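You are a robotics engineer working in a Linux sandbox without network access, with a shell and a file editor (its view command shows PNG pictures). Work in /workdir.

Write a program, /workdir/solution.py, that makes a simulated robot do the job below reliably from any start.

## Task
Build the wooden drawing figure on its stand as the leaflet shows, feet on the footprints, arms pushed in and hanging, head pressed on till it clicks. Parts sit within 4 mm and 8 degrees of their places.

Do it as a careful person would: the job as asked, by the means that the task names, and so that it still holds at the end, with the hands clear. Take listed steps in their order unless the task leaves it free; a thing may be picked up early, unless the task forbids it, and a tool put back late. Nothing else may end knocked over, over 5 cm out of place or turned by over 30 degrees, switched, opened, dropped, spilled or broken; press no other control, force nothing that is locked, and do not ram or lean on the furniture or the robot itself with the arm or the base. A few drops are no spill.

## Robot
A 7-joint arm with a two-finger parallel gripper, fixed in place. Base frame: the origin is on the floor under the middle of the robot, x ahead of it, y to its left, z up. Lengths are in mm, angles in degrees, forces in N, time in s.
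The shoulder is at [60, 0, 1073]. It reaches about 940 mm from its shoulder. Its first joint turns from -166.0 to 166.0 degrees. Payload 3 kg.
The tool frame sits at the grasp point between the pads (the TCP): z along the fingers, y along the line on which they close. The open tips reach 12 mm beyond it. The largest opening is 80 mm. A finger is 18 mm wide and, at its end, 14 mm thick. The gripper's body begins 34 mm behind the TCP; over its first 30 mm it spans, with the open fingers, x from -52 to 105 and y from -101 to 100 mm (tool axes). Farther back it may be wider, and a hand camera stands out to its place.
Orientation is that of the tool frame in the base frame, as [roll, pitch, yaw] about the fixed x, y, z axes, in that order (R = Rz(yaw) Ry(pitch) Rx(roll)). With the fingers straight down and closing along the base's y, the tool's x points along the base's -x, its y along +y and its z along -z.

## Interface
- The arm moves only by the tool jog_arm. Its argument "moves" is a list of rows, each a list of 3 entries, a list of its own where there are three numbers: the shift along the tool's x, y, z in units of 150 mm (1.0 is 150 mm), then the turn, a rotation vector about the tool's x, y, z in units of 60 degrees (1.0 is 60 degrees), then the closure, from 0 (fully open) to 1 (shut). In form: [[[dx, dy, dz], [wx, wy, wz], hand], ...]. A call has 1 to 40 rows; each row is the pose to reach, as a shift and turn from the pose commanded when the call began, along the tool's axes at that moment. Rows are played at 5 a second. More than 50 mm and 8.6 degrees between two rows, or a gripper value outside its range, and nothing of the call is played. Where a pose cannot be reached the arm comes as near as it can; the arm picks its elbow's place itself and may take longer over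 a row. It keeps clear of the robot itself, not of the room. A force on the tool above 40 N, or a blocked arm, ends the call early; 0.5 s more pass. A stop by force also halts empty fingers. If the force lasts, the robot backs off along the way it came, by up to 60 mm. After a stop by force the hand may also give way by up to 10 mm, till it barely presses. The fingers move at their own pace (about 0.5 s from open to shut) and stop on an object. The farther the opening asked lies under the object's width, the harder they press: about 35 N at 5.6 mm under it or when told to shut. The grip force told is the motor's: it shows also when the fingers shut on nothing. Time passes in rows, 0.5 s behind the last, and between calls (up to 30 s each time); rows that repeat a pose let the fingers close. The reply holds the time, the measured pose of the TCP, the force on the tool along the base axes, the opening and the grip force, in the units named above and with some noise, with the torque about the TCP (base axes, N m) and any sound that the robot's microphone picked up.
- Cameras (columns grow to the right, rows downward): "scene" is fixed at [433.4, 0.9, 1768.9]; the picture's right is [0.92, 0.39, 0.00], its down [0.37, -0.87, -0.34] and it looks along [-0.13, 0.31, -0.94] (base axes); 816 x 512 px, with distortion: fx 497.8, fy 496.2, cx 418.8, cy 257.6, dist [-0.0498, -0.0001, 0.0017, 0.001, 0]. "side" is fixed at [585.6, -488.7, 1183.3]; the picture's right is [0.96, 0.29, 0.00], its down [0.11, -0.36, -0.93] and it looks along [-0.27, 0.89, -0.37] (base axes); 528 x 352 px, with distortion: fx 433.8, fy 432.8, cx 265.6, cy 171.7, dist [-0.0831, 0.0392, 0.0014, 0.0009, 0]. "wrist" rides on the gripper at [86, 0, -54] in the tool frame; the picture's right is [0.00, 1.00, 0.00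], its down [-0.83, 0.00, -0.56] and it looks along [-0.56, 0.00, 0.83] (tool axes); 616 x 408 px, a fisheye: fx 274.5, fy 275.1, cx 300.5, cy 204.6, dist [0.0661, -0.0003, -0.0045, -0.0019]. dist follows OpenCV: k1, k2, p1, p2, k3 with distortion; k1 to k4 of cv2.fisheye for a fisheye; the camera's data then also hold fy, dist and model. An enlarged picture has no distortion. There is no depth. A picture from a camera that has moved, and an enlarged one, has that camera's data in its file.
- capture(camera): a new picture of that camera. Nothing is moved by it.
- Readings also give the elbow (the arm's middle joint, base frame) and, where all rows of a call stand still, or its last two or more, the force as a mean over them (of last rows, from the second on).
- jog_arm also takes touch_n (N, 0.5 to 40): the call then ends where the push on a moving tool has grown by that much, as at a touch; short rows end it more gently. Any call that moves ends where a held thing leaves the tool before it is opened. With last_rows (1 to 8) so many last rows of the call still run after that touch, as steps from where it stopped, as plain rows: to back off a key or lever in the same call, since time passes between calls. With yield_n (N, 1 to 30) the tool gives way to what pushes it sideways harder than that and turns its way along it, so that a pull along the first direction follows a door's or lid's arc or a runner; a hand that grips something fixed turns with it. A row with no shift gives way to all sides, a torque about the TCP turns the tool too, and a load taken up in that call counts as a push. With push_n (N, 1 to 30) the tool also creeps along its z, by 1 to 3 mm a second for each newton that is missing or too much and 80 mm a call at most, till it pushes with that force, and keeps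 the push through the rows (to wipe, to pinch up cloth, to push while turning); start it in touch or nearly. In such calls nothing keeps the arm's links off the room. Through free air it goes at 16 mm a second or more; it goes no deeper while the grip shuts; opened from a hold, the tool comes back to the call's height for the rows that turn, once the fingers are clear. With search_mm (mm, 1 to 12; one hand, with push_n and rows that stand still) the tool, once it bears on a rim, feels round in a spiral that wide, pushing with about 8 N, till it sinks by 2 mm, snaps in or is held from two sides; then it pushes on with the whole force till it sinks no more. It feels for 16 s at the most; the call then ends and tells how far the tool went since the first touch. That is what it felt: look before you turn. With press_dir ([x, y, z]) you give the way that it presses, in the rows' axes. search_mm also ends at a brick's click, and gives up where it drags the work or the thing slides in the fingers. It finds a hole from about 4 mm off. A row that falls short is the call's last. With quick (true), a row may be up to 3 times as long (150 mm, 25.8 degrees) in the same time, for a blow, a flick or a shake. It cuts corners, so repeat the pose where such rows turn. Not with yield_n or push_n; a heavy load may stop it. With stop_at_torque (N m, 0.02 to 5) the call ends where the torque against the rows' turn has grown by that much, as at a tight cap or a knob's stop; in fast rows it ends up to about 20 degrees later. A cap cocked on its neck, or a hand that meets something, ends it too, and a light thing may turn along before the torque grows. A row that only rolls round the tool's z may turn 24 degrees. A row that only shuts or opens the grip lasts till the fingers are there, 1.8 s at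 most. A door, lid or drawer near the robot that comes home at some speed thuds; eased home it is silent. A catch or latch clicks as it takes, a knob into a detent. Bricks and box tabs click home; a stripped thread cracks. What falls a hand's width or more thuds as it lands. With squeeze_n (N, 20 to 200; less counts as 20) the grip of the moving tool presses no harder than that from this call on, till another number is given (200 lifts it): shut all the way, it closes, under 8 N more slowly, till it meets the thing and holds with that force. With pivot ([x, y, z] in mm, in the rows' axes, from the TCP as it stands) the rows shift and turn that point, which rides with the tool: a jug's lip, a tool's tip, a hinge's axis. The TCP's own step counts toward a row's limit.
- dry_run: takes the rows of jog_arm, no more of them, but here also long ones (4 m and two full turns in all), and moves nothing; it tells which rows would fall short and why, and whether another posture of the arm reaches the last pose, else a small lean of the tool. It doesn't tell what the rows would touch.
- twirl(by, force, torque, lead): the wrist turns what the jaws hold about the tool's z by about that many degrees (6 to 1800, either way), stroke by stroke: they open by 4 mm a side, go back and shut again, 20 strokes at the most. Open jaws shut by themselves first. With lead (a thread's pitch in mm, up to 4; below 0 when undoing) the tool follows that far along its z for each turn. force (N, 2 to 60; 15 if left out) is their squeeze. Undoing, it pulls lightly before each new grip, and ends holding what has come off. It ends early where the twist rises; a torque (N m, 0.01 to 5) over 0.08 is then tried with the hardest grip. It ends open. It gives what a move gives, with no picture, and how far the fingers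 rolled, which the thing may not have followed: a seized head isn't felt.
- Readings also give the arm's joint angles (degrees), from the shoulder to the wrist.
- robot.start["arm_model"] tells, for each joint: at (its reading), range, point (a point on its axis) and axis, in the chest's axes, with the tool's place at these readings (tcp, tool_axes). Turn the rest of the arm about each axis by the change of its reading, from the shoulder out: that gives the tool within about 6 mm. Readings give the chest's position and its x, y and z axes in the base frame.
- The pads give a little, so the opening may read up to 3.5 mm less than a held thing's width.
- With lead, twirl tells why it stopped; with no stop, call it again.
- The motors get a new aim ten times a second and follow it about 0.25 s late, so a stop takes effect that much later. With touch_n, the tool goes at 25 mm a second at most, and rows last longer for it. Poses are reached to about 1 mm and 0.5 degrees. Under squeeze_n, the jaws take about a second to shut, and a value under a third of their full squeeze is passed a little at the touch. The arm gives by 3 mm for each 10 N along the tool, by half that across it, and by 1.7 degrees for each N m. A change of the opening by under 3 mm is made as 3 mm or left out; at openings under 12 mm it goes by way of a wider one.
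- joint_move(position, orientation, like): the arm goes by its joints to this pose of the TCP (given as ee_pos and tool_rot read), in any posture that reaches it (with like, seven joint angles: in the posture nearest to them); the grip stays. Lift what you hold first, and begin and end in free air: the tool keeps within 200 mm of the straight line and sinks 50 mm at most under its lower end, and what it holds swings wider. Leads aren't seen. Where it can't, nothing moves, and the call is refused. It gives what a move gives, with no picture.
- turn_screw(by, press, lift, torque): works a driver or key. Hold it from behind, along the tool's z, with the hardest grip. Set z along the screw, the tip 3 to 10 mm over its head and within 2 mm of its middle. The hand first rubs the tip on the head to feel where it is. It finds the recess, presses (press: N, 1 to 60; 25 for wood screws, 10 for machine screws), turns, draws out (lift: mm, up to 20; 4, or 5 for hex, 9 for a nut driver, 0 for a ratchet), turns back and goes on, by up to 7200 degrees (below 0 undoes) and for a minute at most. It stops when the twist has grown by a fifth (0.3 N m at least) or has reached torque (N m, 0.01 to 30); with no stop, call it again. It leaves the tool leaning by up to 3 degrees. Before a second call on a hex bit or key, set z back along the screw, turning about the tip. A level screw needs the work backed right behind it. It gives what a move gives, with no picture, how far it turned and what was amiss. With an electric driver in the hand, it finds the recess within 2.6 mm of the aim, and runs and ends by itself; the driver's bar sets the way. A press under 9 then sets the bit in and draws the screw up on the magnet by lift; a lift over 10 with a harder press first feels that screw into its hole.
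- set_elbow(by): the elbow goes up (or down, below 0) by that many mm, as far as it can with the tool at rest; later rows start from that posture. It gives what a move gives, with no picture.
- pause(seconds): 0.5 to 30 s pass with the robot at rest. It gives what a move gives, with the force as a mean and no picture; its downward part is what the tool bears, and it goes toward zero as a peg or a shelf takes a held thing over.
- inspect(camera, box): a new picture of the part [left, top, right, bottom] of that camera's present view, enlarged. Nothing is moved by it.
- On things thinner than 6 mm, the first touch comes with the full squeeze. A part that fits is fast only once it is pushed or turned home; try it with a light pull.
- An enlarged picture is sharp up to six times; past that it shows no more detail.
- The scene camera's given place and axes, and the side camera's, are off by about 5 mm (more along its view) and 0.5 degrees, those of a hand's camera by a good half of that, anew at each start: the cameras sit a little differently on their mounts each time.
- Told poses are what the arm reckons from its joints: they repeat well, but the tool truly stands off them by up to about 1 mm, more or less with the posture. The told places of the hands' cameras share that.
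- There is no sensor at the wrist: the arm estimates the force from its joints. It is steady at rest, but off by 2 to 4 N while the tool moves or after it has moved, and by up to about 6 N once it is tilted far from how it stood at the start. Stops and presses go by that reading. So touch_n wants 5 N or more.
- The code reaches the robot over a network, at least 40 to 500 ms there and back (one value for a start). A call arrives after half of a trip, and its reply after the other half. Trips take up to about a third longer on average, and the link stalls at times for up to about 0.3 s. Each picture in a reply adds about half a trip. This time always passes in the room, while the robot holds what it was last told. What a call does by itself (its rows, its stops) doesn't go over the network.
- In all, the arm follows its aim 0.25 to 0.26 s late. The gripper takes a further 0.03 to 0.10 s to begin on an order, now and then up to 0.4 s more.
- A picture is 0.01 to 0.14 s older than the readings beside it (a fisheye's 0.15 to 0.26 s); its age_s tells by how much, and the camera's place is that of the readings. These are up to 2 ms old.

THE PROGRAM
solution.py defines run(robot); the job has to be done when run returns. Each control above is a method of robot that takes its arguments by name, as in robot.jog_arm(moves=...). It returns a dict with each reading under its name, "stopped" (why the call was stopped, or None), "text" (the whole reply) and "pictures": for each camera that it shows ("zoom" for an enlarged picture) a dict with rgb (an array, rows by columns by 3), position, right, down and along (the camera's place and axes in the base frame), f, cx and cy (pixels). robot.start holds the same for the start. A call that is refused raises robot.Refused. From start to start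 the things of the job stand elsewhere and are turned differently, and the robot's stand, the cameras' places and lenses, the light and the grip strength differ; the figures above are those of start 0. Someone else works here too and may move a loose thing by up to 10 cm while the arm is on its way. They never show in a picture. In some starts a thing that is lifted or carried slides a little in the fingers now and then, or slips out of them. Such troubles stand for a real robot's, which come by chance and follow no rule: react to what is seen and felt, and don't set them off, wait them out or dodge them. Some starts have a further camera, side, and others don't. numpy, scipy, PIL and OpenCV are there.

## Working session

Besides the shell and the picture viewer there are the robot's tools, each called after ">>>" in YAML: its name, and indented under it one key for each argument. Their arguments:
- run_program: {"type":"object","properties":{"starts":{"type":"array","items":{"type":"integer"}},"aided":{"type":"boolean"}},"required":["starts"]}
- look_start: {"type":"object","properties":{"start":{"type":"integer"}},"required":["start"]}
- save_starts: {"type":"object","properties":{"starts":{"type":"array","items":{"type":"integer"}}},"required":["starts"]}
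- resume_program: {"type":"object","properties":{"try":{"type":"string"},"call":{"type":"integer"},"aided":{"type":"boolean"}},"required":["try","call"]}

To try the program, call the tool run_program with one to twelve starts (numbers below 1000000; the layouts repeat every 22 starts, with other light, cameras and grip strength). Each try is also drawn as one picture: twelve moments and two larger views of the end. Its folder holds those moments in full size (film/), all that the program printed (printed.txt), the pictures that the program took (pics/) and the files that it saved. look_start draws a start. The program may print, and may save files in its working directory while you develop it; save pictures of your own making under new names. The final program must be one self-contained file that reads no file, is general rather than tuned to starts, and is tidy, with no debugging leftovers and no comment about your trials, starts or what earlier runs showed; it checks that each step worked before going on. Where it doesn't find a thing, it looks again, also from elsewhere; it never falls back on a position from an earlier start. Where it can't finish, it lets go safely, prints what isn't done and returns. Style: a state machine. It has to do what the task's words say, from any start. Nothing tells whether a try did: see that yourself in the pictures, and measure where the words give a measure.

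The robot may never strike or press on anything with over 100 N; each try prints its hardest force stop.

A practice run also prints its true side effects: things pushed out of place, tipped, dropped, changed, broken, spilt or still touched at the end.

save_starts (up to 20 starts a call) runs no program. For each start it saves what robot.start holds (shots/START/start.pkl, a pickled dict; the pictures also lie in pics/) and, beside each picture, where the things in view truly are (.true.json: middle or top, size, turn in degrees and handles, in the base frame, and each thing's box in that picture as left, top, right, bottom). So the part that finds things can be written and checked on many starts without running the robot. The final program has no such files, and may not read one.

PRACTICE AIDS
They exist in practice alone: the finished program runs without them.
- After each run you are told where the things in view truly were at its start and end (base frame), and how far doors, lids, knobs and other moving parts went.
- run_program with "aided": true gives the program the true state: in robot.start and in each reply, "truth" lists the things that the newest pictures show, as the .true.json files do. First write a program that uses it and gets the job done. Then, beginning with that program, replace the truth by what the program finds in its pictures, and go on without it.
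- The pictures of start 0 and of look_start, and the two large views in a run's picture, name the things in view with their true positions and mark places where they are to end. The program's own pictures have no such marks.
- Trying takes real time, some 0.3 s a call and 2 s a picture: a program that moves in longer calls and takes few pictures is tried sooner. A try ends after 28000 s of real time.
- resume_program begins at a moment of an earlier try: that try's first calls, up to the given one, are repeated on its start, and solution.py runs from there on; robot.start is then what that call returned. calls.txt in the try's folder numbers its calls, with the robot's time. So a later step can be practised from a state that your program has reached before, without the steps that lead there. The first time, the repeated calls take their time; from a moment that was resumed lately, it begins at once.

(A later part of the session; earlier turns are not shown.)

```bash
cd /workdir; cat src/h_job.py
```

```text
# ---------------------------------------------------------------------------------------------------- the job

class Job:
    """The state machine. A state does one step, checks it and returns the next state; trouble leads to `recover`."""

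    def __init__(self, robot):
        self.robot, self.hand, self.room = robot, Hand(robot), Room()
        self.pilot, self.chain = Pilot(self.hand, self.room), self.hand.chain
        self.plan = None
        self.zones, self.way_back = [], []
        self.at_figure = self.clicked = False
        self.counts = Counter()

    def run(self):
        state = self.find_stand
        while state:
            try:
                state = state()
            except Trouble as trouble:
                print(f"{state.__name__}: {trouble}")
                state = self.after_trouble(state)

    def count(self, event):
        """Counts an event at this stage of the figure, and tells how often it came before."""
        self.counts[event, len(self.room.built)] += 1
        return self.counts[event, len(self.room.built)] - 1

    def so_far(self, event):
        return self.counts[event, len(self.room.built)]

    def facing(self, point):
        """The azimuth from which to look at a point: from the robot, and from a little elsewhere after setbacks."""
        return azimuth_of(-point) + (0, 12, -12)[self.so_far("setback") % 3]

    def look_again(self, point):
        """Notes that the place round a point, or the board there, is to be surveyed."""
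        near = [board.T[:3, 3] for board in self.room.boards if np.linalg.norm(board.T[:2, 3] - point[:2]) < 110]
        centre = near[0] if near else np.r_[point[:2], self.room.table_height + 9]
        if all(np.linalg.norm(centre - zone) > 100 for zone in self.zones):
            self.zones.append(centre)

    def tool_at_goal(self, out=0.0):
        """The tool pose that has the held part so many mm short of its goal."""
        return moved(self.plan.goal.T @ invert(self.hand.load.T), self.plan.goal.out * out)

    # ------------------------------------------------------------------------------------------------ finding

    def find_stand(self):
        hand, room = self.hand, self.room
        hand.slide(moved(hand.at, Z * max(0, START_HEIGHT - hand.at[2, 3])))
        azimuth = (None, 20, 70, -30, 120, -80)[self.count("look round") % 6]
        views = []
        if azimuth is not None:
            spot = 480 * heading(azimuth) + Z * room.table_height
            views = self.pilot.views(spot + lathe((0, 420)), (azimuth + 180, 72, 500))
        for view in views + [View(self.robot.capture(camera="scene")["pictures"]["scene"], np.ones(3))]:
            centre = view.on_plane(view.centre[None], room.table_height)[0]
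            room.stand = find_stand([view], room.table_height, centre, 600)
            if room.stand:
                return self.map_table
        raise Trouble("the stand is not in sight")

    def map_table(self):
        """Finds the leaflet, the boards and the table's edge, and how the hand camera sits on its mount."""
        room, centre = self.room, self.room.stand.T[:3, 3]
        facing, wide = self.facing(centre), []
        for aside in (-250, 0, 250):
            spot = centre + heading(facing + 90) * aside
            wide += self.pilot.views(spot + lathe((0, 420)), (facing - aside / 10, 72, 500))
        stand = wide and find_stand(wide, room.table_height, centre, 150)
        leaflet = stand and find_leaflet(wide, room.table_height, centre)
        if not leaflet:
            raise Trouble("the stand and the leaflet are not both in sight")
        room.stand, room.leaflet, centre = stand, leaflet, stand.T[:3, 3]
        sights = ((0, 85, 300), (110, 65, 230), (50, 60, 200), (0, 45, 200), (-100, 60, 210), (-50, 80, 240))
        close = self.pilot.views(centre + lathe((0, 75)), *[(facing + a, e, d) for a, e, d in sights])
        mount, fit = fit_mount(close + wide, stand.T)
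        if fit.support < 0.8 or len(close) < 4:
            raise Trouble("the footprints do not show clearly")
        self.hand.mount, room.stand.T, room.table_height = mount, fit.T, fit.T[2, 3] + stand.shape.low[2]
        room.leaflet = find_leaflet(wide, room.table_height, centre) or leaflet
        room.boards = find_boards(wide, room.table_height, centre, 520, room.leaflet)
        room.table = TableTop(wide, room.table_height, centre, room.boards + [room.stand])
        for board in sorted(room.boards, key=lambda board: -board.T[:3, 3] @ room.leaflet.T[:3, 0]):
            self.look_again(board.T[:3, 3])
        return self.choose

    def survey(self):
        """Finds the things round the next place on the list, from five sides."""
        room, centre = self.room, self.zones.pop(0)
        sights = [(self.facing(centre) + a, e, 450) for a, e in ((-75, 58), (-20, 52), (0, 85), (30, 55), (85, 60))]
        views = self.pilot.views(centre + lathe((-15, 215), (45, 215)), *sights)
        if len(views) < 3:
            raise Trouble("a place on the table cannot be seen from enough sides")
        for board in find_boards(views, room.table_height, centre, 110, room.leaflet):
            room.boards = [board] + [b for b in room.boards if np.linalg.norm(b.middle - board.middle) > 200]
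            room.hanger = find_hanger(views, board) or room.hanger
        wanted = [slot.kind for slot in SLOTS.values() if slot.name not in room.built]
        found, strays = find_parts(views, room, centre, 290, wanted)
        for part in room.loose:
            if (np.linalg.norm(part.middle - centre) > 200 and all(overlap(part, other) < 0.1 for other in found)
                    and sum(other.kind == part.kind for other in found) < wanted.count(part.kind)):
                found.append(part)
        room.loose = found
        room.clutter = np.vstack([room.clutter[np.linalg.norm(room.clutter - centre, axis=1) > 290],
                                  strays[np.linalg.norm(strays - centre, axis=1) < 220]])
        return self.choose

    def search(self):
        """Picks the next place to look for a missing part: the boards, the stand, then the rest of the table."""
        room = self.room
        spots = apply(room.leaflet.T, grid((-175, 175, -600, 600), (-120, -330), (9,)))
        spots = spots[(room.table.depth(spots) > -60) & (np.linalg.norm(spots[:, :2], axis=1) < 900)]
        places = [thing.T[:3, 3] for thing in [room.stand] + room.boards] + list(spots)
        searches = self.count("search")
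        if searches >= 2 * len(places):
            return self.finish
        self.look_again(places[searches % len(places)])
        return self.survey

    def find_figure(self):
        """Finds the stand again, with all that is built on it."""
        room, centre = self.room, self.room.stand.T[:3, 3]
        sights = [(self.facing(centre) + a, e, 520) for a, e in ((-50, 60), (0, 75), (50, 60))]
        views = self.pilot.views(centre + lathe((0, 190), (150, 150)), *sights)
        T = find_figure(views, room) if views else None
        if T is None:
            raise Trouble("the stand is not in sight")
        change = T @ invert(room.stand.T)
        if np.linalg.norm((T - room.stand.T)[:3, 3]) > 2.5 or angle_between(T[:3, 0], room.stand.T[:3, 0]) > 3:
            for thing in [room.stand, *room.built.values()]:
                thing.T = change @ thing.T
        self.at_figure = False
        return self.replan if self.hand.load else self.check

    # ------------------------------------------------------------------------------------------------ taking

    def wants_touch_up(self, slot):
        """Whether a built part is too far off its seat; a leg that carries other parts is left alone for longer."""
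        if slot.kind == "head" and not self.clicked:
            return True
        carries = any(slot.name in SLOTS[name].carriers for name in self.room.built)
        most_spin = 2.5 if slot.kind != "lower leg" else 6 if carries else 4
        return not self.room.sits_within(slot, 3 if carries else 2.2, most_spin)

    def choose(self):
        """Plans the next move: a touch-up of a built part, else the next part in the leaflet's order."""
        room, slots = self.room, self.room.open_slots()
        if self.zones:
            return self.survey
        for slot in (SLOTS[name] for name in room.built):
            if self.wants_touch_up(slot) and self.count(f"touch up the {slot.name}") < 3:
                if slot.kind == "head":
                    return self.press_head
                self.plan = plan_touch_up(room, self.chain, slot)
                if self.plan:
                    return self.approach
        if not slots:
            return self.finish
        parts = [part for part in room.loose if part.kind == slots[0].kind]
        if not parts:
            return self.search
        self.plan = plan_step(room, self.chain, slots)
        if not self.plan and self.count("detour") < 4:
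            self.plan = plan_detour(room, self.chain, slots[0].kind)
        if not self.plan:
            self.look_again(parts[0].middle)
            raise Trouble(f"the {slots[0].kind} cannot be gripped where it is")
        return self.approach

    def locate(self, part, views):
        slot = self.plan.goal.slot
        loose = part in self.room.loose
        fit = measure_loose(views, self.room, part) if loose else measure_built(views, self.room, slot, False)
        if fit.support < (0.5 if loose else LEAST_SUPPORT):
            self.look_again(part.middle)
            raise Trouble(f"the {part.kind} is not where it was")
        if not loose:
            self.plan.goal.T = moved(self.plan.goal.T, (fit.T - part.T)[:3, 3])
        part.T = fit.T

    def approach(self):
        """Comes up to the part with open jaws, and measures it on the way."""
        hand, room, part, grip = self.hand, self.room, self.plan.part, self.plan.grip
        hand.set_gap(grip.opening)
        if not self.pilot.travel(approach(grip.on(part), grip.overhead)[-1], like=grip.q):
            raise Trouble(f"there is no clear way to the {part.kind}")
        views = [hand.photograph(part.middle + lathe((0, 130)))]
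        if part in room.loose:
            self.locate(part, views)
            if shows_strays(views[0], room) and not self.count("strays"):
                self.look_again(part.middle)
                raise Trouble("something has been moved")
        self.way_back = [hand.at]
        hand.slide(backed(grip.on(part), LAST_LOOK))
        self.locate(part, views + [hand.photograph(part.corners)])
        return self.take

    def take(self):
        """Grips the part, and lifts it out unless it is only to be touched up."""
        hand, room, part, grip = self.hand, self.room, self.plan.part, self.plan.grip
        tool = grip.on(part)
        tool = moved(tool, Z * max(0, -0.7 - room.headroom(apply(tool, np.vstack(hand_pieces(grip.opening)))).min()))
        if Clearance(room, self.chain, part).of_hand(approach(tool, False)[:3], grip.opening).min() < -2.5:
            raise Trouble(f"there is less room round the {part.kind} than it seemed")
        self.way_back.append(backed(tool, LAST_LOOK))
        hand.slide(backed(tool, LAST_LOOK))
        if hand.slide(backed(tool, 10), 5, touch=10) or hand.slide(tool, 2.5, touch=10):
            if np.linalg.norm((hand.at - tool)[:3, 3]) > 2.5:
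                self.look_again(part.middle)
                raise Trouble(f"the fingers met something on the way to the {part.kind}")
            hand.slide(backed(hand.at, 1))
        hold = invert(hand.at) @ turn(Z, grip.twist, tool[:3, 3]) @ part.T
        hand.set_gap(0)
        if not max(grip.width - 5, EMPTY_GAP) < hand.gap < max(grip.width + 3, grip.opening - 16):
            self.look_again(part.middle)
            raise Trouble(f"the jaws did not close on the {part.kind}")
        hand.load = Thing(part.kind, hold)
        if part not in room.loose:
            return self.set_right
        room.loose.remove(part)
        self.way_back = [moved(tool, by) for by in self.plan.exit[::-1]]
        self.go_back()
        return self.carry

    # ------------------------------------------------------------------------------------------------ joining

    def carry(self):
        if not self.pilot.travel(self.tool_at_goal(self.plan.goal.standoff), like=self.plan.q):
            raise Trouble("there is no clear way to the part's place")
        return self.check_hold

    def measure_hold(self):
        hand = self.hand
        view = hand.photograph(hand.carried().corners, of_load=True)
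        fit = measure_held(view, hand.at, hand.carried())
        if fit.support < LEAST_SUPPORT:
            raise Trouble(f"the {hand.load.kind} cannot be made out in the jaws")
        hand.load.T = invert(hand.at) @ fit.T

    def plans_as_held(self, goals, slack):
        grip = replace(self.plan.grip, T=invert(self.hand.load.T))
        return Planner(self.room, self.chain, self.plan.part, slack).placings([grip], goals)

    def check_hold(self):
        """Measures the part in the jaws, and whether the hand still has room at its goal."""
        self.measure_hold()
        if not self.plans_as_held([self.plan.goal], 2):
            return self.replan
        self.hand.slide(self.tool_at_goal(self.plan.goal.standoff))
        return self.align if self.plan.goal.slot else self.set_down

    def replan(self):
        """Finds a goal for the part as it is held; after several tries, a place to put it down for a new grip."""
        room, plans = self.room, []
        if self.count("replan") % 4 < 3 and self.so_far("setback") <= MOST_SETBACKS:
            slots = [slot for slot in room.open_slots() if slot.kind == self.hand.load.kind]
            plans = self.plans_as_held([goal for slot in slots for goal in slot_goals(room, slot)], 1)
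        plans = plans or self.plans_as_held(rest_goals(room, self.plan.part), 1)
        if not plans or self.so_far("replan") > 3 * MOST_SETBACKS:
            return self.finish
        self.plan = plans[0]
        return self.carry

    def sights(self, target, height, count):
        """Poses round the way in, so far short of the goal, from which the camera sees most of the target."""
        hub, clearance = self.tool_at_goal(height), Clearance(self.room, self.chain)
        asides = [0 * Z] + [aside for far in (30, 45) for aside in ring(self.plan.goal.out, far, 12)]
        spots = np.array([moved(hub, aside) for aside in asides])
        merit, chosen = self.hand.would_see(spots, target), []
        for i in np.argsort(np.linalg.norm(asides, axis=1) / 300 - merit):
            apart = all(np.linalg.norm((spots[i] - other)[:3, 3]) > 45 for other in chosen)
            if merit[i] > 0.2 and len(chosen) < count and apart and self.pilot.can_slide(clearance, hub, spots[i], 3):
                chosen.append(spots[i])
        return hub, chosen

    def measure_seat(self, views):
        """Measures what the held part goes onto, and moves the goal along."""
        room, goal = self.room, self.plan.goal
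        for name in goal.slot.carriers or [None]:
            fit = measure_built(views, room, SLOTS[name], False) if name else measure_footprints(views, room)
            if fit.support < LEAST_SUPPORT:
                raise Trouble(f"the {name or 'stand'} is not where it was")
            (room.built[name] if name else room.stand).T = fit.T
        goal.T = room.seat(goal.slot) @ turn(goal.slot.axis, goal.spin)

    def align(self):
        """Looks past the held part at its seat, from afar and then from near by."""
        hand, room, goal = self.hand, self.room, self.plan.goal
        target = np.vstack([room.built[name].skin for name in goal.slot.carriers] or
                           [apply(room.stand.T, points) for points in FOOTPRINTS])
        near = some(target[np.linalg.norm(target - goal.T[:3, 3], axis=1) < 60], 150)
        self.at_figure, self.way_back, views = True, [hand.at], []
        for height, count in ((goal.standoff, 1), (goal.slot.travel + 12, 2)):
            hub, spots = self.sights(near, height, count)
            hand.slide(hub)
            self.way_back[1:] = [hub]
            for spot in spots:
                hand.slide(spot)
                views.append(hand.photograph(target))
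                if spot is spots[-1] and count > 1:
                    self.measure_hold()
                hand.slide(hub)
            if views:
                self.measure_seat(views)
        if not views:
            raise Trouble("the part's seat cannot be seen")
        return self.push_in if goal.slot.kind == "arm" else self.set_on

    def tool_at_joint(self, by):
        """The tool pose, with the attitude that it has now, that has the held part's joint at its goal, shifted."""
        hand, goal = self.hand, self.plan.goal
        return moved(hand.at, apply(goal.T, goal.slot.joint) + by - apply(hand.carried().T, goal.slot.joint))

    def tries_at_peg(self):
        """Brings the part just short of its peg or hole, first at the measured place and then all round it, starting
        along the camera's line of sight; gives the tool's seated pose for each try."""
        hand, goal = self.hand, self.plan.goal
        across = axes(goal.out, (hand.at @ hand.camera - goal.T)[:3, 3])
        for hop in [0 * Z] + [across @ heading(angle) * 2 for angle in (0, 180, 60, 240, 120, 300)]:
            hand.slide(moved(self.tool_at_goal(goal.slot.travel + 12), hop), 10)
            for out in (7.5, 3):
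                hand.slide(self.tool_at_joint(hop + goal.out * (goal.slot.travel + out)), 2.5)
            yield self.tool_at_joint(hop)
            hand.slide(self.tool_at_joint(hop + goal.out * (goal.slot.travel + 5)), 3)
        raise Trouble(f"the {goal.slot.name} missed its peg")

    def press(self, seated, force):
        """Goes down till this force is felt, and tells how far above its seated pose the tool is then."""
        if not self.hand.slide(moved(seated, -Z * (4 + 0.5 * force)), 2, touch=force):
            raise Trouble("nothing was felt where the seat should be")
        return (self.hand.at - seated)[2, 3]

    def set_on(self):
        """Lowers the part onto its peg. The head stays half way down, to be pressed on later."""
        goal = self.plan.goal
        for seated in self.tries_at_peg():
            height = self.press(seated, 7)
            if height < goal.slot.travel - 3:
                break
        if goal.slot.kind == "head":
            goal.T, self.clicked = moved(goal.T, Z * height), False
        elif height > 2.5:
            self.press(seated, 14)
        return self.release

    def press_head(self):
        """Presses on the head's crown with the shut fingertips till it clicks."""
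        hand, room, slot = self.hand, self.room, SLOTS["head"]
        head = room.built["head"]
        crown = apply(head.T, Z * (head.shape.high[2] + FINGER_REACH))
        tools = np.array([pose(crown + 35 * Z, axes(-Z, heading(azimuth))) for azimuth in range(0, 360, 30)])
        strain = self.chain.postures(tools, lambda q: np.zeros(len(q)))[1]
        hand.set_gap(1)
        if not self.pilot.travel(*tools[np.argsort(strain)]):
            raise Trouble("there is no clear way to the head")
        self.at_figure, self.way_back = True, [hand.at]
        fit = measure_built([hand.photograph(head.corners)], room, slot)
        if fit.support < LEAST_SUPPORT or np.linalg.norm((fit.T - head.T)[:3, 3]) > 6:
            raise Trouble("the head is not where it was")
        touching = pose(crown, hand.at[:3, :3])
        hand.slide(moved(touching, 5 * Z), 10)
        for force in (24, 30):
            hand.slide(moved(touching, -Z * (room.misfit(slot)[0] + 0.5 * force)), 1, touch=force)
            self.clicked |= "snap" in hand.heard or "click" in hand.heard
            if self.clicked:
                break
        self.go_back()
        return self.check

    def lean(self):
        """How far the figure's shoulder stands back from the arm that is put in."""
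        room, goal = self.room, self.plan.goal
        view = self.hand.photograph(np.vstack([room.built[name].corners for name in TRUNK]))
        fit = measure_lean(view, room, goal.out)
        if fit.support < LEAST_SUPPORT or fit.seen < 15:
            raise Trouble("the figure cannot be watched from here")
        return (goal.T - fit.T @ goal.T)[:3, 3] @ goal.out

    def push_in(self):
        """Pushes an arm's peg into the chest. The figure gives way too lightly to be felt, so it is watched."""
        hand, goal = self.hand, self.plan.goal
        for seated in self.tries_at_peg():
            at_rest = self.lean()
            for out in (goal.slot.travel - 7, 3):
                hand.slide(moved(seated, goal.out * out), 2, touch=8)
                if self.lean() > at_rest + 2.5:
                    break
            else:
                return self.seat_arm(seated)

    def seat_arm(self, seated):
        """Pushes an arm a little past its seat, then takes it to where the chest faces squarely ahead."""
        hand, goal, chest = self.hand, self.plan.goal, self.room.built["chest block"]
        square = turn(Z, -self.room.misfit(SLOTS["chest block"])[1], chest.T[:3, 3])
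        hand.slide(moved(seated, goal.out * -3), 2, touch=8)
        hand.slide(square @ seated, 2, touch=8)
        goal.T, chest.T = square @ goal.T, square @ chest.T
        return self.release

    def set_right(self):
        """Turns a built part to its place and pushes it home."""
        hand, goal = self.hand, self.plan.goal
        seated = self.tool_at_goal()
        hand.slide(moved(seated, goal.out * max(0, (hand.carried().T - goal.T)[:3, 3] @ goal.out)), 3, touch=12)
        if goal.slot.kind == "arm":
            return self.seat_arm(seated)
        self.press(seated, 7)
        return self.release

    def set_down(self):
        self.way_back = [self.hand.at]
        self.hand.slide(self.tool_at_goal(8), 10, touch=10)
        self.hand.slide(self.tool_at_goal(-4), 1.5, touch=6)
        return self.release

    def release(self):
        hand, room, goal = self.hand, self.room, self.plan.goal
        if goal.slot:
            room.built[goal.slot.name] = Thing(goal.slot.kind, goal.T @ turn(goal.slot.axis, -goal.spin))
        else:
            room.loose.append(hand.carried())
            self.look_again(goal.T[:3, 3])
        self.way_back = [backed(hand.at, BACK_OFF)]
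        hand.set_gap(max(self.plan.grip.width, hand.gap) + RELEASE_PLAY)
        hand.wait(1)
        self.go_back()
        if self.so_far("setback") > MOST_SETBACKS:
            return self.finish
        return self.check if goal.slot else self.choose

    def check(self):
        """Measures the built parts from two or three corners. One that is missed at two looks counts as loose."""
        room, centre = self.room, self.room.stand.T[:3, 3]
        self.at_figure = True
        if room.built:
            points = np.vstack([part.corners for part in room.built.values()])
            corners = azimuth_of(room.stand.T[:3, 0]) + np.arange(45, 360, 90)
            corners = sorted(corners, key=lambda a: angle_between(heading(a), heading(self.facing(centre))))
            has_arm = any(part.kind == "arm" for part in room.built.values())
            distance, elevation = 200 + 0.45 * np.ptp(points[:, 2]), 35 + 8 * (self.so_far("setback") % 2)
            levels = np.arange(centre[2] + 50, points[:, 2].max() + 30, 110)
            bands = [points[np.abs(points[:, 2] - level) < 60] for level in levels]
            bands = [band for band in bands if len(band)]
            views = self.pilot.views(points, *[(a, elevation, distance) for a in corners[:2 + has_arm]], details=bands)
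            if len(views) < 2 * len(bands):
                raise Trouble("the figure cannot be seen from enough sides")
            fits = {name: measure_built(views, room, SLOTS[name]) for name in room.built}
            missing = [name for name, fit in fits.items() if fit.support < LEAST_SUPPORT and fit.seen > 20]
            if missing and self.count("missing") % 2 == 0:
                raise Trouble(f"the {missing[0]} is not to be seen in its place")
            for name, fit in fits.items():
                room.built[name].T = fit.T
                if name in missing or any(carrier not in room.built for carrier in SLOTS[name].carriers):
                    del room.built[name]
                    self.look_again(centre)
        self.at_figure = False
        return self.choose

    # ------------------------------------------------------------------------------------------------ trouble

    def after_trouble(self, state):
        """Notes the tool pose that went wrong, and picks the state that deals with it."""
        if state in (self.approach, self.take):
            self.room.shunned.append(self.plan.grip.on(self.plan.part))
        elif self.hand.load:
            self.room.shunned.append(self.tool_at_goal())
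        setbacks = self.count("setback")
        if setbacks < MOST_SETBACKS or self.hand.load and setbacks < MOST_SETBACKS + 3:
            return self.recover
        return self.finish if setbacks < MOST_SETBACKS + 5 else None

    def go_back(self):
        """Takes the hand back into free air."""
        while self.way_back:
            self.hand.slide(self.way_back.pop(), 15)

    def recover(self):
        """Gets the hand clear, then goes on from what it holds and from a new look at the place."""
        hand, room = self.hand, self.room
        if not room.table:
            return self.find_stand
        if hand.load:
            hand.wait(1)
        if hand.load and self.plan.part in room.built.values():
            return self.release
        if hand.closure == 1 and not hand.load:
            self.look_again(hand.at[:3, 3])
            if hand.gap > EMPTY_GAP:
                hand.set_gap(max(self.plan.grip.opening, hand.gap + 5))
            slot = self.plan.goal.slot
            if self.at_figure and slot and slot.name not in room.built:
                room.built[slot.name] = Thing(slot.kind, room.seat(slot))
        self.go_back()
        if not hand.load:
            hand.set_gap(80 if hand.closure == 1 else hand.gap)
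        if self.at_figure:
            return self.find_figure
        return self.replan if hand.load else self.choose

    def finish(self):
        """Lets go of what is still held, gets clear, and tells what is not done."""
        hand, room = self.hand, self.room
        self.go_back()
        if hand.load:
            ground = room.ground(hand.at[None, :3, 3])[0]
            hand.slide(moved(hand.at, Z * (ground - hand.carried().corners[:, 2].min() - 4)), 10, touch=6)
            self.way_back = [backed(hand.at, BACK_OFF)]
            hand.set_gap(hand.gap + RELEASE_PLAY)
            self.go_back()
        self.pilot.travel(moved(hand.at, Z * 60))
        return None

    def report(self):
        faults = []
        for name, slot in SLOTS.items():
            if name not in self.room.built:
                faults.append(f"the {name} is not on the figure")
            elif not self.room.sits_within(slot, 4, 8):
                faults.append(f"the {name} does not sit right")
            elif slot.kind == "head" and not self.clicked:
                faults.append("the head has not clicked")
        print("Not done: " + "; ".join(faults) + "." if faults else "The figure is built.")


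def run(robot):
    job = Job(robot)
    job.run()
    job.report()
```

```bash
cd /workdir; cat src/f_hand.py src/g_plan.py
```

```text
# ---------------------------------------------------------------------------------------------------- the robot

class Trouble(Exception):
    """A step went otherwise than planned."""


class Refusal(Trouble):
    """The robot would not make a move."""


class Hand:
    """Moves the robot's tool, takes pictures with its camera and keeps its latest readings.

    `load` is the part in the jaws, with its pose in the tool frame. The camera's told places differ from those that
    follow from the tool's readings by `camera_offset`; `mount` is how it truly sits, against its nominal pose.
    """

    def __init__(self, robot):
        self.robot, self.chain = robot, Chain(robot.start)
        self.closure, self.load, self.rested = 0.0, None, True
        self.note(robot.start)
        self.lens = robot.start["pictures"]["wrist"]
        self.camera = pose(CAMERA_PLACE, (invert(self.at) @ camera_pose(self.lens))[:3, :3])
        self.camera_offset = self.lens["position"] - apply(self.at, CAMERA_PLACE)
        self.mount, self.gains = np.eye(4), np.ones(3)

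    def note(self, reply):
        self.at = pose(reply["ee_pos"], Rotation.from_euler("xyz", reply["tool_rot"], degrees=True).as_matrix())
        self.q, self.gap = np.array(reply["joint angles"], float), reply["finger_gap"]
        self.stopped, self.heard = reply.get("stopped"), str(reply.get("heard", ""))

    def order(self, control, **arguments):
        self.rested = False
        try:
            self.note(control(**arguments))
        except self.robot.Refused as refusal:
            raise Refusal(f"the robot refused a move: {refusal}") from refusal
        if self.load and self.gap < EMPTY_GAP:
            self.load = None
            raise Trouble("the part slipped out of the fingers")
        if self.stopped and "touch_n" not in arguments:
            raise Trouble(f"the arm was stopped: {self.stopped}")

    def slide(self, goal, step=30, touch=None):
        """Goes straight to a pose. With `touch` (N), tells whether a touch ended the move."""
        change = invert(self.at) @ goal
        way, twist = change[:3, 3], rotation_vector(change[:3, :3])
        count = int(np.clip(max(np.linalg.norm(way) / step, np.linalg.norm(twist) / 5) + 1, 1, 40))
        rows = [[list(way * i / count / 150), list(twist * i / count / 60), self.closure] for i in range(1, count + 1)]
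        self.order(self.robot.jog_arm, moves=rows, **({"touch_n": touch} if touch else {}))
        return bool(self.stopped)

    def swing(self, goal, q):
        """Goes to a pose by the joints; tells whether the robot found a way."""
        angles = Rotation.from_matrix(goal[:3, :3]).as_euler("xyz", degrees=True)
        try:
            self.order(self.robot.joint_move, position=list(goal[:3, 3]), orientation=list(angles), like=list(q))
        except Refusal:
            return False
        return True

    def set_gap(self, gap):
        self.load, self.closure = None, float(np.clip(1 - gap / 80, 0, 1))
        self.order(self.robot.jog_arm, moves=[[[0, 0, 0], [0, 0, 0], self.closure]] * 2)

    def wait(self, seconds):
        self.order(self.robot.pause, seconds=seconds)
        self.rested = True

    def carried(self):
        return Thing(self.load.kind, self.at @ self.load.T)

    def viewpoint(self, target, azimuth, elevation, distance, lead=8):
        """The tool pose that sees the target from there, `lead` degrees off the picture's middle, clear of the jaws."""
        place = target + distance * turn(np.cross(heading(azimuth), Z), elevation)[:3, :3] @ heading(azimuth)
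        along = -turn(np.cross(heading(azimuth), Z), elevation - lead)[:3, :3] @ heading(azimuth)
        return pose(place, axes(along, heading(azimuth - 90))) @ invert(self.camera)

    def would_see(self, tools, points):
        """For each tool pose, the share of the points that the camera sees past the hand and its load."""
        local = apply(np.array([invert(tool @ self.camera) for tool in tools]), points)
        rays = local / np.linalg.norm(local, axis=-1, keepdims=True)
        seen = (np.abs(rays[..., 0]) < 0.75) & (np.abs(rays[..., 1]) < 0.6) & (rays[..., 2] > 0.5)
        blocks = hand_pieces(self.gap, 0.5)[:6] + self.load.pieces
        for block in blocks:
            cone = apply(invert(self.camera), block)
            sides = ConvexHull(cone[:, :2] / np.maximum(cone[:, 2:], 5)).equations
            flat = local[..., :2] / np.maximum(local[..., 2:], 5)
            seen &= (flat @ sides[:, :2].T + sides[:, 2]).max(-1) > 0.02
        return seen.mean(1)

    def photograph(self, points, of_load=False):
        """An enlarged picture of the hand camera that takes in these points."""
        if not self.rested:
            self.wait(0.5)
        local = apply(invert(self.at @ self.camera), points)
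        off_axis = np.hypot(local[:, 0], local[:, 1]) + 1e-9
        angle = np.arctan2(off_axis, local[:, 2])
        radius = self.lens["f"] * angle * (1 + self.lens["dist"][0] * angle ** 2)
        size = np.array(self.lens["rgb"].shape[1::-1])
        pixels = np.clip(local[:, :2] * (radius / off_axis)[:, None] + [self.lens["cx"], self.lens["cy"]], 0, size)
        half = int(np.clip(np.ptp(pixels, axis=0).max() / 2 + 12, 50, size[1] / 2 - 4))
        middle = np.clip((pixels.min(0) + pixels.max(0)) / 2, half, size - half).astype(int)
        reply = self.robot.inspect(camera="wrist", box=[int(n) for n in (*(middle - half), *(middle + half))])
        view = View(reply["pictures"]["zoom"], self.gains)
        view.told = moved(view.told, -self.camera_offset)
        self.gains, view.T = view.gains, view.told @ self.mount
        view.covered = view.silhouette([apply(self.at, p) for p in hand_pieces(self.gap, 0.5)[:7]], 2)
        if self.load and not of_load:
            view.covered |= view.silhouette(self.carried().pieces, round(1.5 * view.scale(self.at[:3, 3])))
        return view


class Pilot:
    """Takes the hand through free air, on the lowest way that keeps it and its load clear of all things."""

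    def __init__(self, hand, room):
        self.hand, self.room, self.chain = hand, room, hand.chain

    def free_space(self, clearance, tools, q):
        space, load = np.minimum(clearance.of_hand(tools, self.hand.gap), clearance.of_links(q)), self.hand.load
        if load:
            above = self.room.headroom(apply(tools @ load.T, load.shape.corners)).min(1)
            space = np.minimum(space, np.minimum(clearance.of_load(tools @ load.T, load.shape), above))
        return space

    def can_slide(self, clearance, start, end, margin):
        """Whether the straight way between two poses near the present one is within reach and clear."""
        tools = line(start, end)
        q, reached = self.chain.solve(tools, np.tile(self.hand.q, (len(tools), 1)), ease=False, steps=12)
        return reached.all() and self.free_space(clearance, tools, q).min() >= margin

    def leg(self, start, q_start, goal, q_goal):
        """Tool poses and joint angles along a straight line of the joints."""
        count = int(max(np.abs(q_goal - q_start).max() / 1.5, 3))
        share = np.linspace(0, 1, count + 1)[:, None]
        q = q_start + share * (q_goal - q_start)
        tools = self.chain.forward(q)[0]
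        tools[:, :3, 3] += (1 - share) * (start - tools[0])[:3, 3] + share * (goal - tools[-1])[:3, 3]
        tools[-1] = goal
        return tools, q

    def route(self, clearance, goal, q_goal, margin):
        """The legs of a clear way to the goal, or None."""
        ends, q_ends = np.array([self.hand.at, goal]), np.array([self.hand.q, q_goal])
        space_at_ends = self.free_space(clearance, ends, q_ends)
        if space_at_ends[1] < 0:
            return None
        low, high = np.sort(ends[:, 2, 3])
        for level in np.r_[np.arange(low, high - 20, 45), high + np.array([0, 25, 50, 80, 120, 170, 230, 300, 380])]:
            raised = np.array([moved(T, Z * max(0, level - T[2, 3])) for T in ends])
            q_raised, reached = self.chain.solve(raised, q_ends, ease=False, steps=20)
            if not reached.all():
                continue
            stops = [(ends[0], q_ends[0])]
            stops += [(raised[i], q_raised[i]) for i in (0, 1) if level > ends[i, 2, 3] + 1] + [(goal, q_goal)]
            legs = [self.leg(*a, *b) for a, b in zip(stops, stops[1:])]
            tools, q = (np.concatenate(column) for column in zip(*legs))
            from_ends = np.linalg.norm(tools[:, None, :3, 3] - ends[:, :3, 3], axis=2)
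            wanted = np.minimum(margin, (space_at_ends - 1.5 + 0.1 * from_ends).min(1))
            if np.all(self.free_space(clearance, tools, q) >= wanted):
                return legs
        return None

    def travel(self, *goals, like=None):
        """Goes to the first of these poses that can be reached, in a posture like the given one; tells if it did."""
        clearance = Clearance(self.room, self.chain)
        for margin in (TRANSIT_MARGIN, 3):
            for goal in goals:
                if like is None:
                    (q,), (strain,) = self.chain.postures(goal, lambda q: np.abs(q - self.hand.q).max(1) / 200)
                    reached = np.isfinite(strain)
                else:
                    (q,), (reached,) = self.chain.solve(goal, [like], ease=False, steps=20)
                legs = self.route(clearance, goal, q, margin) if reached else None
                if legs and self.follow(legs):
                    return True
        return False

    def follow(self, legs):
        return all(self.hand.swing(tools[i], q[i]) for tools, q in legs
                   for i in np.linspace(0, len(q) - 1, math.ceil(len(q) / 30) + 1)[1:].astype(int))

    def views(self, points, *sights, details=()):
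        """Pictures of the points, or of each of these details of them, from about these (azimuth, elevation,
        distance), where the hand can get there."""
        target, views = (points.min(0) + points.max(0)) / 2, []
        options = [(0, 0, 1), (0, 8, 1), (15, 0, 1), (-15, 0, 1), (0, 8, 1.25), (0, -10, 1), (30, 0, 1), (-30, 0, 1)]
        for azimuth, elevation, distance in sights:
            poses = [self.hand.viewpoint(target, azimuth + a, elevation + e, distance * d) for a, e, d in options]
            if self.travel(*poses):
                views += [self.hand.photograph(detail) for detail in details or [points]]
        return views


# ---------------------------------------------------------------------------------------------------- planning

@dataclass(eq=False)
class Grip:
    """A way to take a part: the tool's pose in the part's frame, the width held, the opening and the arm's posture.

    With a `twist` the jaws come askew and turn a lying part square as they close. With `overhead` the hand comes
    down from above rather than along its fingers.
    """
    T: np.ndarray
    width: float
    opening: float
    cost: float = 0
    twist: float = 0
    overhead: bool = False
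    q: np.ndarray = None

    def on(self, part):
        """The tool's pose at which the jaws close."""
        tool = part.T @ self.T
        return turn(Z, self.twist, tool[:3, 3]) @ tool if self.twist else tool


@dataclass(eq=False)
class Goal:
    """Where a part is to go: into a slot, turned by `spin` about its peg, or (with no slot) to rest at T."""
    T: np.ndarray
    cost: float = 0
    slot: Slot = None
    spin: float = 0
    standoff: float = 50

    @property
    def out(self):
        return self.T[:3, :3] @ self.slot.axis if self.slot else Z


@dataclass(eq=False)
class Plan:
    """How a part gets to its goal: the grip, the shifts that lift it out, and the arm's posture at the goal."""
    part: Thing
    grip: Grip
    goal: Goal
    q: np.ndarray
    cost: float
    exit: list = ()


def lean_of(tools):
    return np.degrees(np.arccos(np.clip(-tools[..., 2, 2], -1, 1)))


def approach(tools, overhead):
    """The poses that lead to a grip, from the grip outwards."""
    near = [backed(tools, back) for back in (0, 20, LAST_LOOK)]
    return near + [moved(near[-1], Z * far) if overhead else backed(near[-1], far) for far in (25, 50, 75, 100)]


def slot_goals(room, slot):
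    """The ways in which a part can go into a slot. An arm is best let go when it nearly hangs."""
    seat = room.seat(slot)
    if slot.kind == "arm":
        spins = np.outer((0, 10, 17, 25, 35, 45, 60, 75, 90), (1, -1)).ravel()[1:]
        return [Goal(seat @ turn(slot.axis, spin), abs(spin) / 40, slot, spin, 70) for spin in spins]
    spins = range(0, 360, 15 if slot.kind in ROUND else 360 if slot.kind == "lower leg" else 180)
    top = max([part.corners[:, 2].max() for part in room.built.values()] + [seat[2, 3] + slot.travel])
    return [Goal(seat @ turn(slot.axis, spin), 0, slot, spin, top - seat[2, 3] + 35) for spin in spins]


def rest_goals(room, part):
    """Free, level places to put a part down, best standing, else the way it lay."""
    spots = np.column_stack([grid(*[np.arange(-600, 601, 25)] * 2) + room.stand.T[:2, 3], np.zeros(49 ** 2)])
    spots[:, 2] = room.ground(spots)
    reach = part.shape.radius if part.kind == "arm" else 40
    level = np.ptp(room.ground(spots[:, None] + lathe((0, reach))[::5]), axis=1) < 1
    handy = np.abs(np.linalg.norm(spots[:, :2], axis=1) - 550) < 150
    safe = (room.table.depth(spots) > 80) & (room.table.smooth_round(spots) > 0.6 * reach)
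    spots = spots[level & handy & safe & (room.headroom(spots + 200 * Z) > 190)]
    space = cKDTree(room.obstacles(part)[:, :2]).query(spots[:, :2])[0]
    merit = np.minimum(space, 140) - 0.1 * np.linalg.norm(spots - part.middle, axis=1)
    merit[space < reach + 15] = -np.inf
    attitudes = [(part.T[:3, :3], 1.5)] + [(np.eye(3), 0)] * (part.kind not in ("head", "arm"))
    goals = []
    while len(goals) < 60 and np.isfinite(merit).any():
        spot = spots[merit.argmax()]
        for R, cost in attitudes:
            T = pose(R=R)
            T = moved(T, -np.r_[apply(T, part.shape.middle)[:2], apply(T, part.shape.corners)[:, 2].min()])
            goals += [Goal(moved(H @ T, spot), cost + (140 - merit.max()) / 50) for H in headings(0, 30)]
        merit[np.linalg.norm(spots - spot, axis=1) < 90] = -np.inf
    return goals


class Planner:
    """Chooses how to grip a part so that the hand is clear of all things both where it takes it and where it goes."""

    def __init__(self, room, chain, part, slack=0.0):
        self.room, self.chain, self.part, self.slack = room, chain, part, slack
        self.clearance, self.skin = Clearance(room, chain, without=part), Cloud(part.shape.skin)

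    def price(self, ways, comfort):
        """The cost and the posture for candidates whose hand passes these (tool poses, gaps); the first is the end."""
        space = np.full(len(ways[0][0]), 99.0)
        for tools, gaps in ways:
            rows = space >= 0
            space[rows] = np.minimum(space[rows], self.clearance.of_hand(tools[rows], gaps[rows]) + self.slack)
        cost, postures = np.full(len(space), np.inf), np.zeros((len(space), 7))
        rows = np.flatnonzero(space >= 0)
        if len(rows):
            q, strain = self.chain.postures(ways[0][0][rows], lambda q: 9 * ramp(self.clearance.of_links(q), 25, 0))
            for tools, _ in ways[::2]:
                passed, reached = self.chain.solve(tools[rows], q, ease=False, steps=10)
                roomy = np.minimum(passed - self.chain.low, self.chain.high - passed).min(1) > 7
                strain[~reached | ~roomy | (self.clearance.of_links(passed) < 5)] = np.inf
            cost[rows], postures[rows] = 0.3 * strain + ramp(space[rows], comfort, 0) ** 2, q
        for failed in self.room.shunned:
            cost += ramp(np.linalg.norm((ways[0][0] - failed)[:, :3] * [60, 60, 60, 1], axis=(1, 2)), 50, 10)
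        return cost, postures

    def candidates(self, twists):
        """All grips with about level jaws, from above or from the side, the cheapest first."""
        part, grips = self.part, []
        leans, depths = np.arange(-130, 131, 10), (3, 5.5, 8)
        tips = np.array([turn(Y, lean) @ pose(R=axes(-Z, X)) @ shift(z=-depth) for lean in leans for depth in depths])
        shallow = np.tile([0.05, 0, 0.25], len(leans))
        end_on = 0.5 * ramp(np.abs(np.repeat(leans, len(depths)) + 58), 35, 15)
        for site in GRIP_SITES[part.kind]:
            hand = np.vstack(hand_pieces(site.width + 9))
            for spin in site.spins or azimuth_of(part.T[2, :3]) + np.arange(0, 360, 15):
                poses = shift(z=site.height) @ turn(Z, spin) @ turn(X, site.skew) @ tips
                tools = part.T @ poses
                roll, lean = np.abs(tools[:, 2, 1]), lean_of(tools)
                costs = site.cost + shallow + end_on + (lean / 60) ** 2 + 2 * roll
                rows = np.flatnonzero((roll < 0.4) & (lean < 95))
                rows = rows[self.room.headroom(apply(tools[rows], hand)).min(1) >= 0]
                for twist in twists:
                    span = round((site.width + 22 * abs(heading(twist)[1])) / heading(twist)[0])
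                    grips += [Grip(poses[i], site.width, span + play, costs[i] + cost + abs(twist) / 30, twist)
                              for i in rows for play, cost in ((16, 0), (9, 0.5))]
        return sorted(grips, key=lambda grip: grip.cost)

    def suits(self, grip):
        """Whether the hand meets the part with its pads alone."""
        entry = invert(self.part.T) @ grip.on(self.part)
        checks = [(grip.T, grip.width + RELEASE_PLAY)] + [(entry, grip.opening)] * bool(grip.twist)
        return (all(self.skin.from_hand([backed(T, back) for back in (0, 12, 25)], gap, 0.6).min() >= 0
                    for T, gap in checks) and self.skin.from_hand(grip.T, grip.width + 1.5, 0).min() >= 0)

    def grips(self, enough=70, twists=(0,)):
        """Grips that the hand can get to."""
        candidates, found = self.candidates(twists), []
        for first in range(0, len(candidates), 150):
            batch = np.array(candidates[first:first + 150])
            tools, gaps = np.array([g.on(self.part) for g in batch]), np.array([g.opening for g in batch])
            rows = np.flatnonzero(self.clearance.of_hand(tools, gaps) >= 0)
            rows = rows[np.array([self.suits(grip) for grip in batch[rows]], bool)]
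            for overhead in (False, True):
                costs, postures = self.price([(way, gaps[rows]) for way in approach(tools[rows], overhead)], 14)
                found += [replace(grip, cost=grip.cost + cost, overhead=overhead, q=q)
                          for grip, cost, q in zip(batch[rows], costs, postures) if np.isfinite(cost)]
                rows = rows[np.isinf(costs)]
            if len(found) >= enough:
                break
        return found

    def placings(self, grips, goals, enough=25):
        """Plans that take the part with one of the grips to one of the goals, the cheapest first."""
        pairs = [(grip, goal) for grip in grips for goal in goals]
        if not pairs:
            return []
        tools = np.array([goal.T @ grip.T for grip, goal in pairs])
        costs = np.array([grip.cost + goal.cost for grip, goal in pairs]) + (lean_of(tools) / 70) ** 2
        order = [i for i in np.argsort(costs) if lean_of(tools[i]) < 100]
        plans = []
        for first in range(0, len(order), 100):
            rows = order[first:first + 100]
            ends, widths = tools[rows], np.array([pairs[i][0].width for i in rows])
            lifts = np.array([pose(pairs[i][1].out * pairs[i][1].standoff) - np.eye(4) for i in rows])
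            ways = [(backed(ends, back), widths + RELEASE_PLAY) for back in (0, 20, 45, 60, BACK_OFF)]
            ways += [(ends + lifts * share, widths) for share in (0.12, 0.3, 0.6, 1)]
            plans += [Plan(self.part, *pairs[i], q, costs[i] + cost)
                      for i, cost, q in zip(rows, *self.price(ways, 5)) if np.isfinite(cost)]
            if len(plans) >= enough:
                break
        return sorted(plans, key=lambda plan: plan.cost)

    def exit(self, grip):
        """Shifts that take the gripped part from its place into free air, round what is above it; or None."""
        start, hold, shape = grip.on(self.part), invert(grip.T), self.part.shape
        turning = [turn(Z, grip.twist * share, start[:3, 3]) @ self.part.T for share in np.linspace(0, 1, 6)]
        space = self.clearance.of_load(turning, shape)
        least = min(2, space[0] - 1)
        asides = [0 * X] + [heading(azimuth) * far for far in (40, 90) for azimuth in range(0, 360, 45)]
        for aside in asides if space.min() >= least else ():
            corners = [0 * Z, 20 * Z, 20 * Z + aside]
            way = np.concatenate([line(moved(start, a), moved(start, b)) for a, b in zip(corners, corners[1:])])
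            tools = np.concatenate([way, [moved(way[-1], Z * z) for z in range(30, 181, 10)]])
            hand, load = self.clearance.of_hand(tools, grip.width), self.clearance.of_load(tools @ hold, shape)
            if hand.min() >= 0 and load.min() >= least:
                tight = np.flatnonzero(np.minimum(hand, load)[len(way):] < TRANSIT_MARGIN)
                shifts = corners[1:] * bool(aside.any()) + [corners[-1] + Z * (40 + 10 * max(tight, default=-1))]
                poses = [moved(start, by) for by in shifts]
                if self.chain.solve(poses, [grip.q] * len(poses), ease=False, steps=15)[1].all():
                    return shifts
        return None

    def carry(self, grips, goals):
        """The cheapest plan that lifts the part and takes it to one of the goals; or None."""
        while plans := self.placings(grips, goals):
            for plan in plans:
                if plan.grip in grips:
                    plan.exit = self.exit(plan.grip)
                    if plan.exit:
                        return plan
                    grips = [grip for grip in grips if grip is not plan.grip]
        return None


def plan_step(room, chain, slots, look_ahead=True):
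    """The plan for the next of these slots; of a pair, the one that also leaves a good way for the other part."""
    parts = [part for part in room.loose if part.kind == slots[0].kind]
    options = []
    for part in parts:
        planner = Planner(room, chain, part)
        grips = planner.grips()
        options += [plan for plan in (planner.carry(grips, slot_goals(room, slot)) for slot in slots) if plan]
    if look_ahead and len(slots) > 1 and len(parts) > 1:
        for plan in options:
            others = [slot for slot in slots if slot is not plan.goal.slot]
            second = plan_step(room.with_built(plan.part, plan.goal.slot), chain, others, False)
            plan.cost += second.cost if second else 20
    return min(options, key=lambda plan: plan.cost, default=None)


def plan_detour(room, chain, kind):
    """A plan that puts a part of this kind, or else one that is in its way, where it is easier to take; or None."""
    wanted = [part for part in room.loose if part.kind == kind]
    distances = {part: min(np.linalg.norm(part.middle - other.middle) for other in wanted) for part in room.loose}
    for part in sorted(room.loose, key=distances.get):
        if distances[part] < 140:
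            planner = Planner(room, chain, part)
            lying_rod = part.kind in ("arm", "thigh", "lower leg") and abs(part.T[2, 2]) < 0.5
            twists = (0, 15, -15, 30, -30, 45, -45) if lying_rod else (0,)
            plan = planner.carry(planner.grips(25, twists), rest_goals(room, part))
            if plan:
                return plan
    return None


def plan_touch_up(room, chain, slot):
    """A plan that takes a built part where it sits and sets it right; or None. An arm serves to turn the chest."""
    arms = [arm for arm in STEPS[-1] if arm.name in room.built and slot.name in arm.carriers]
    for handle in arms + [slot]:
        planner = Planner(room, chain, room.built[handle.name])
        plans = planner.placings(planner.grips(120), [Goal(room.seat(handle), slot=handle, standoff=0)])
        if plans:
            return plans[0]
    return None
```

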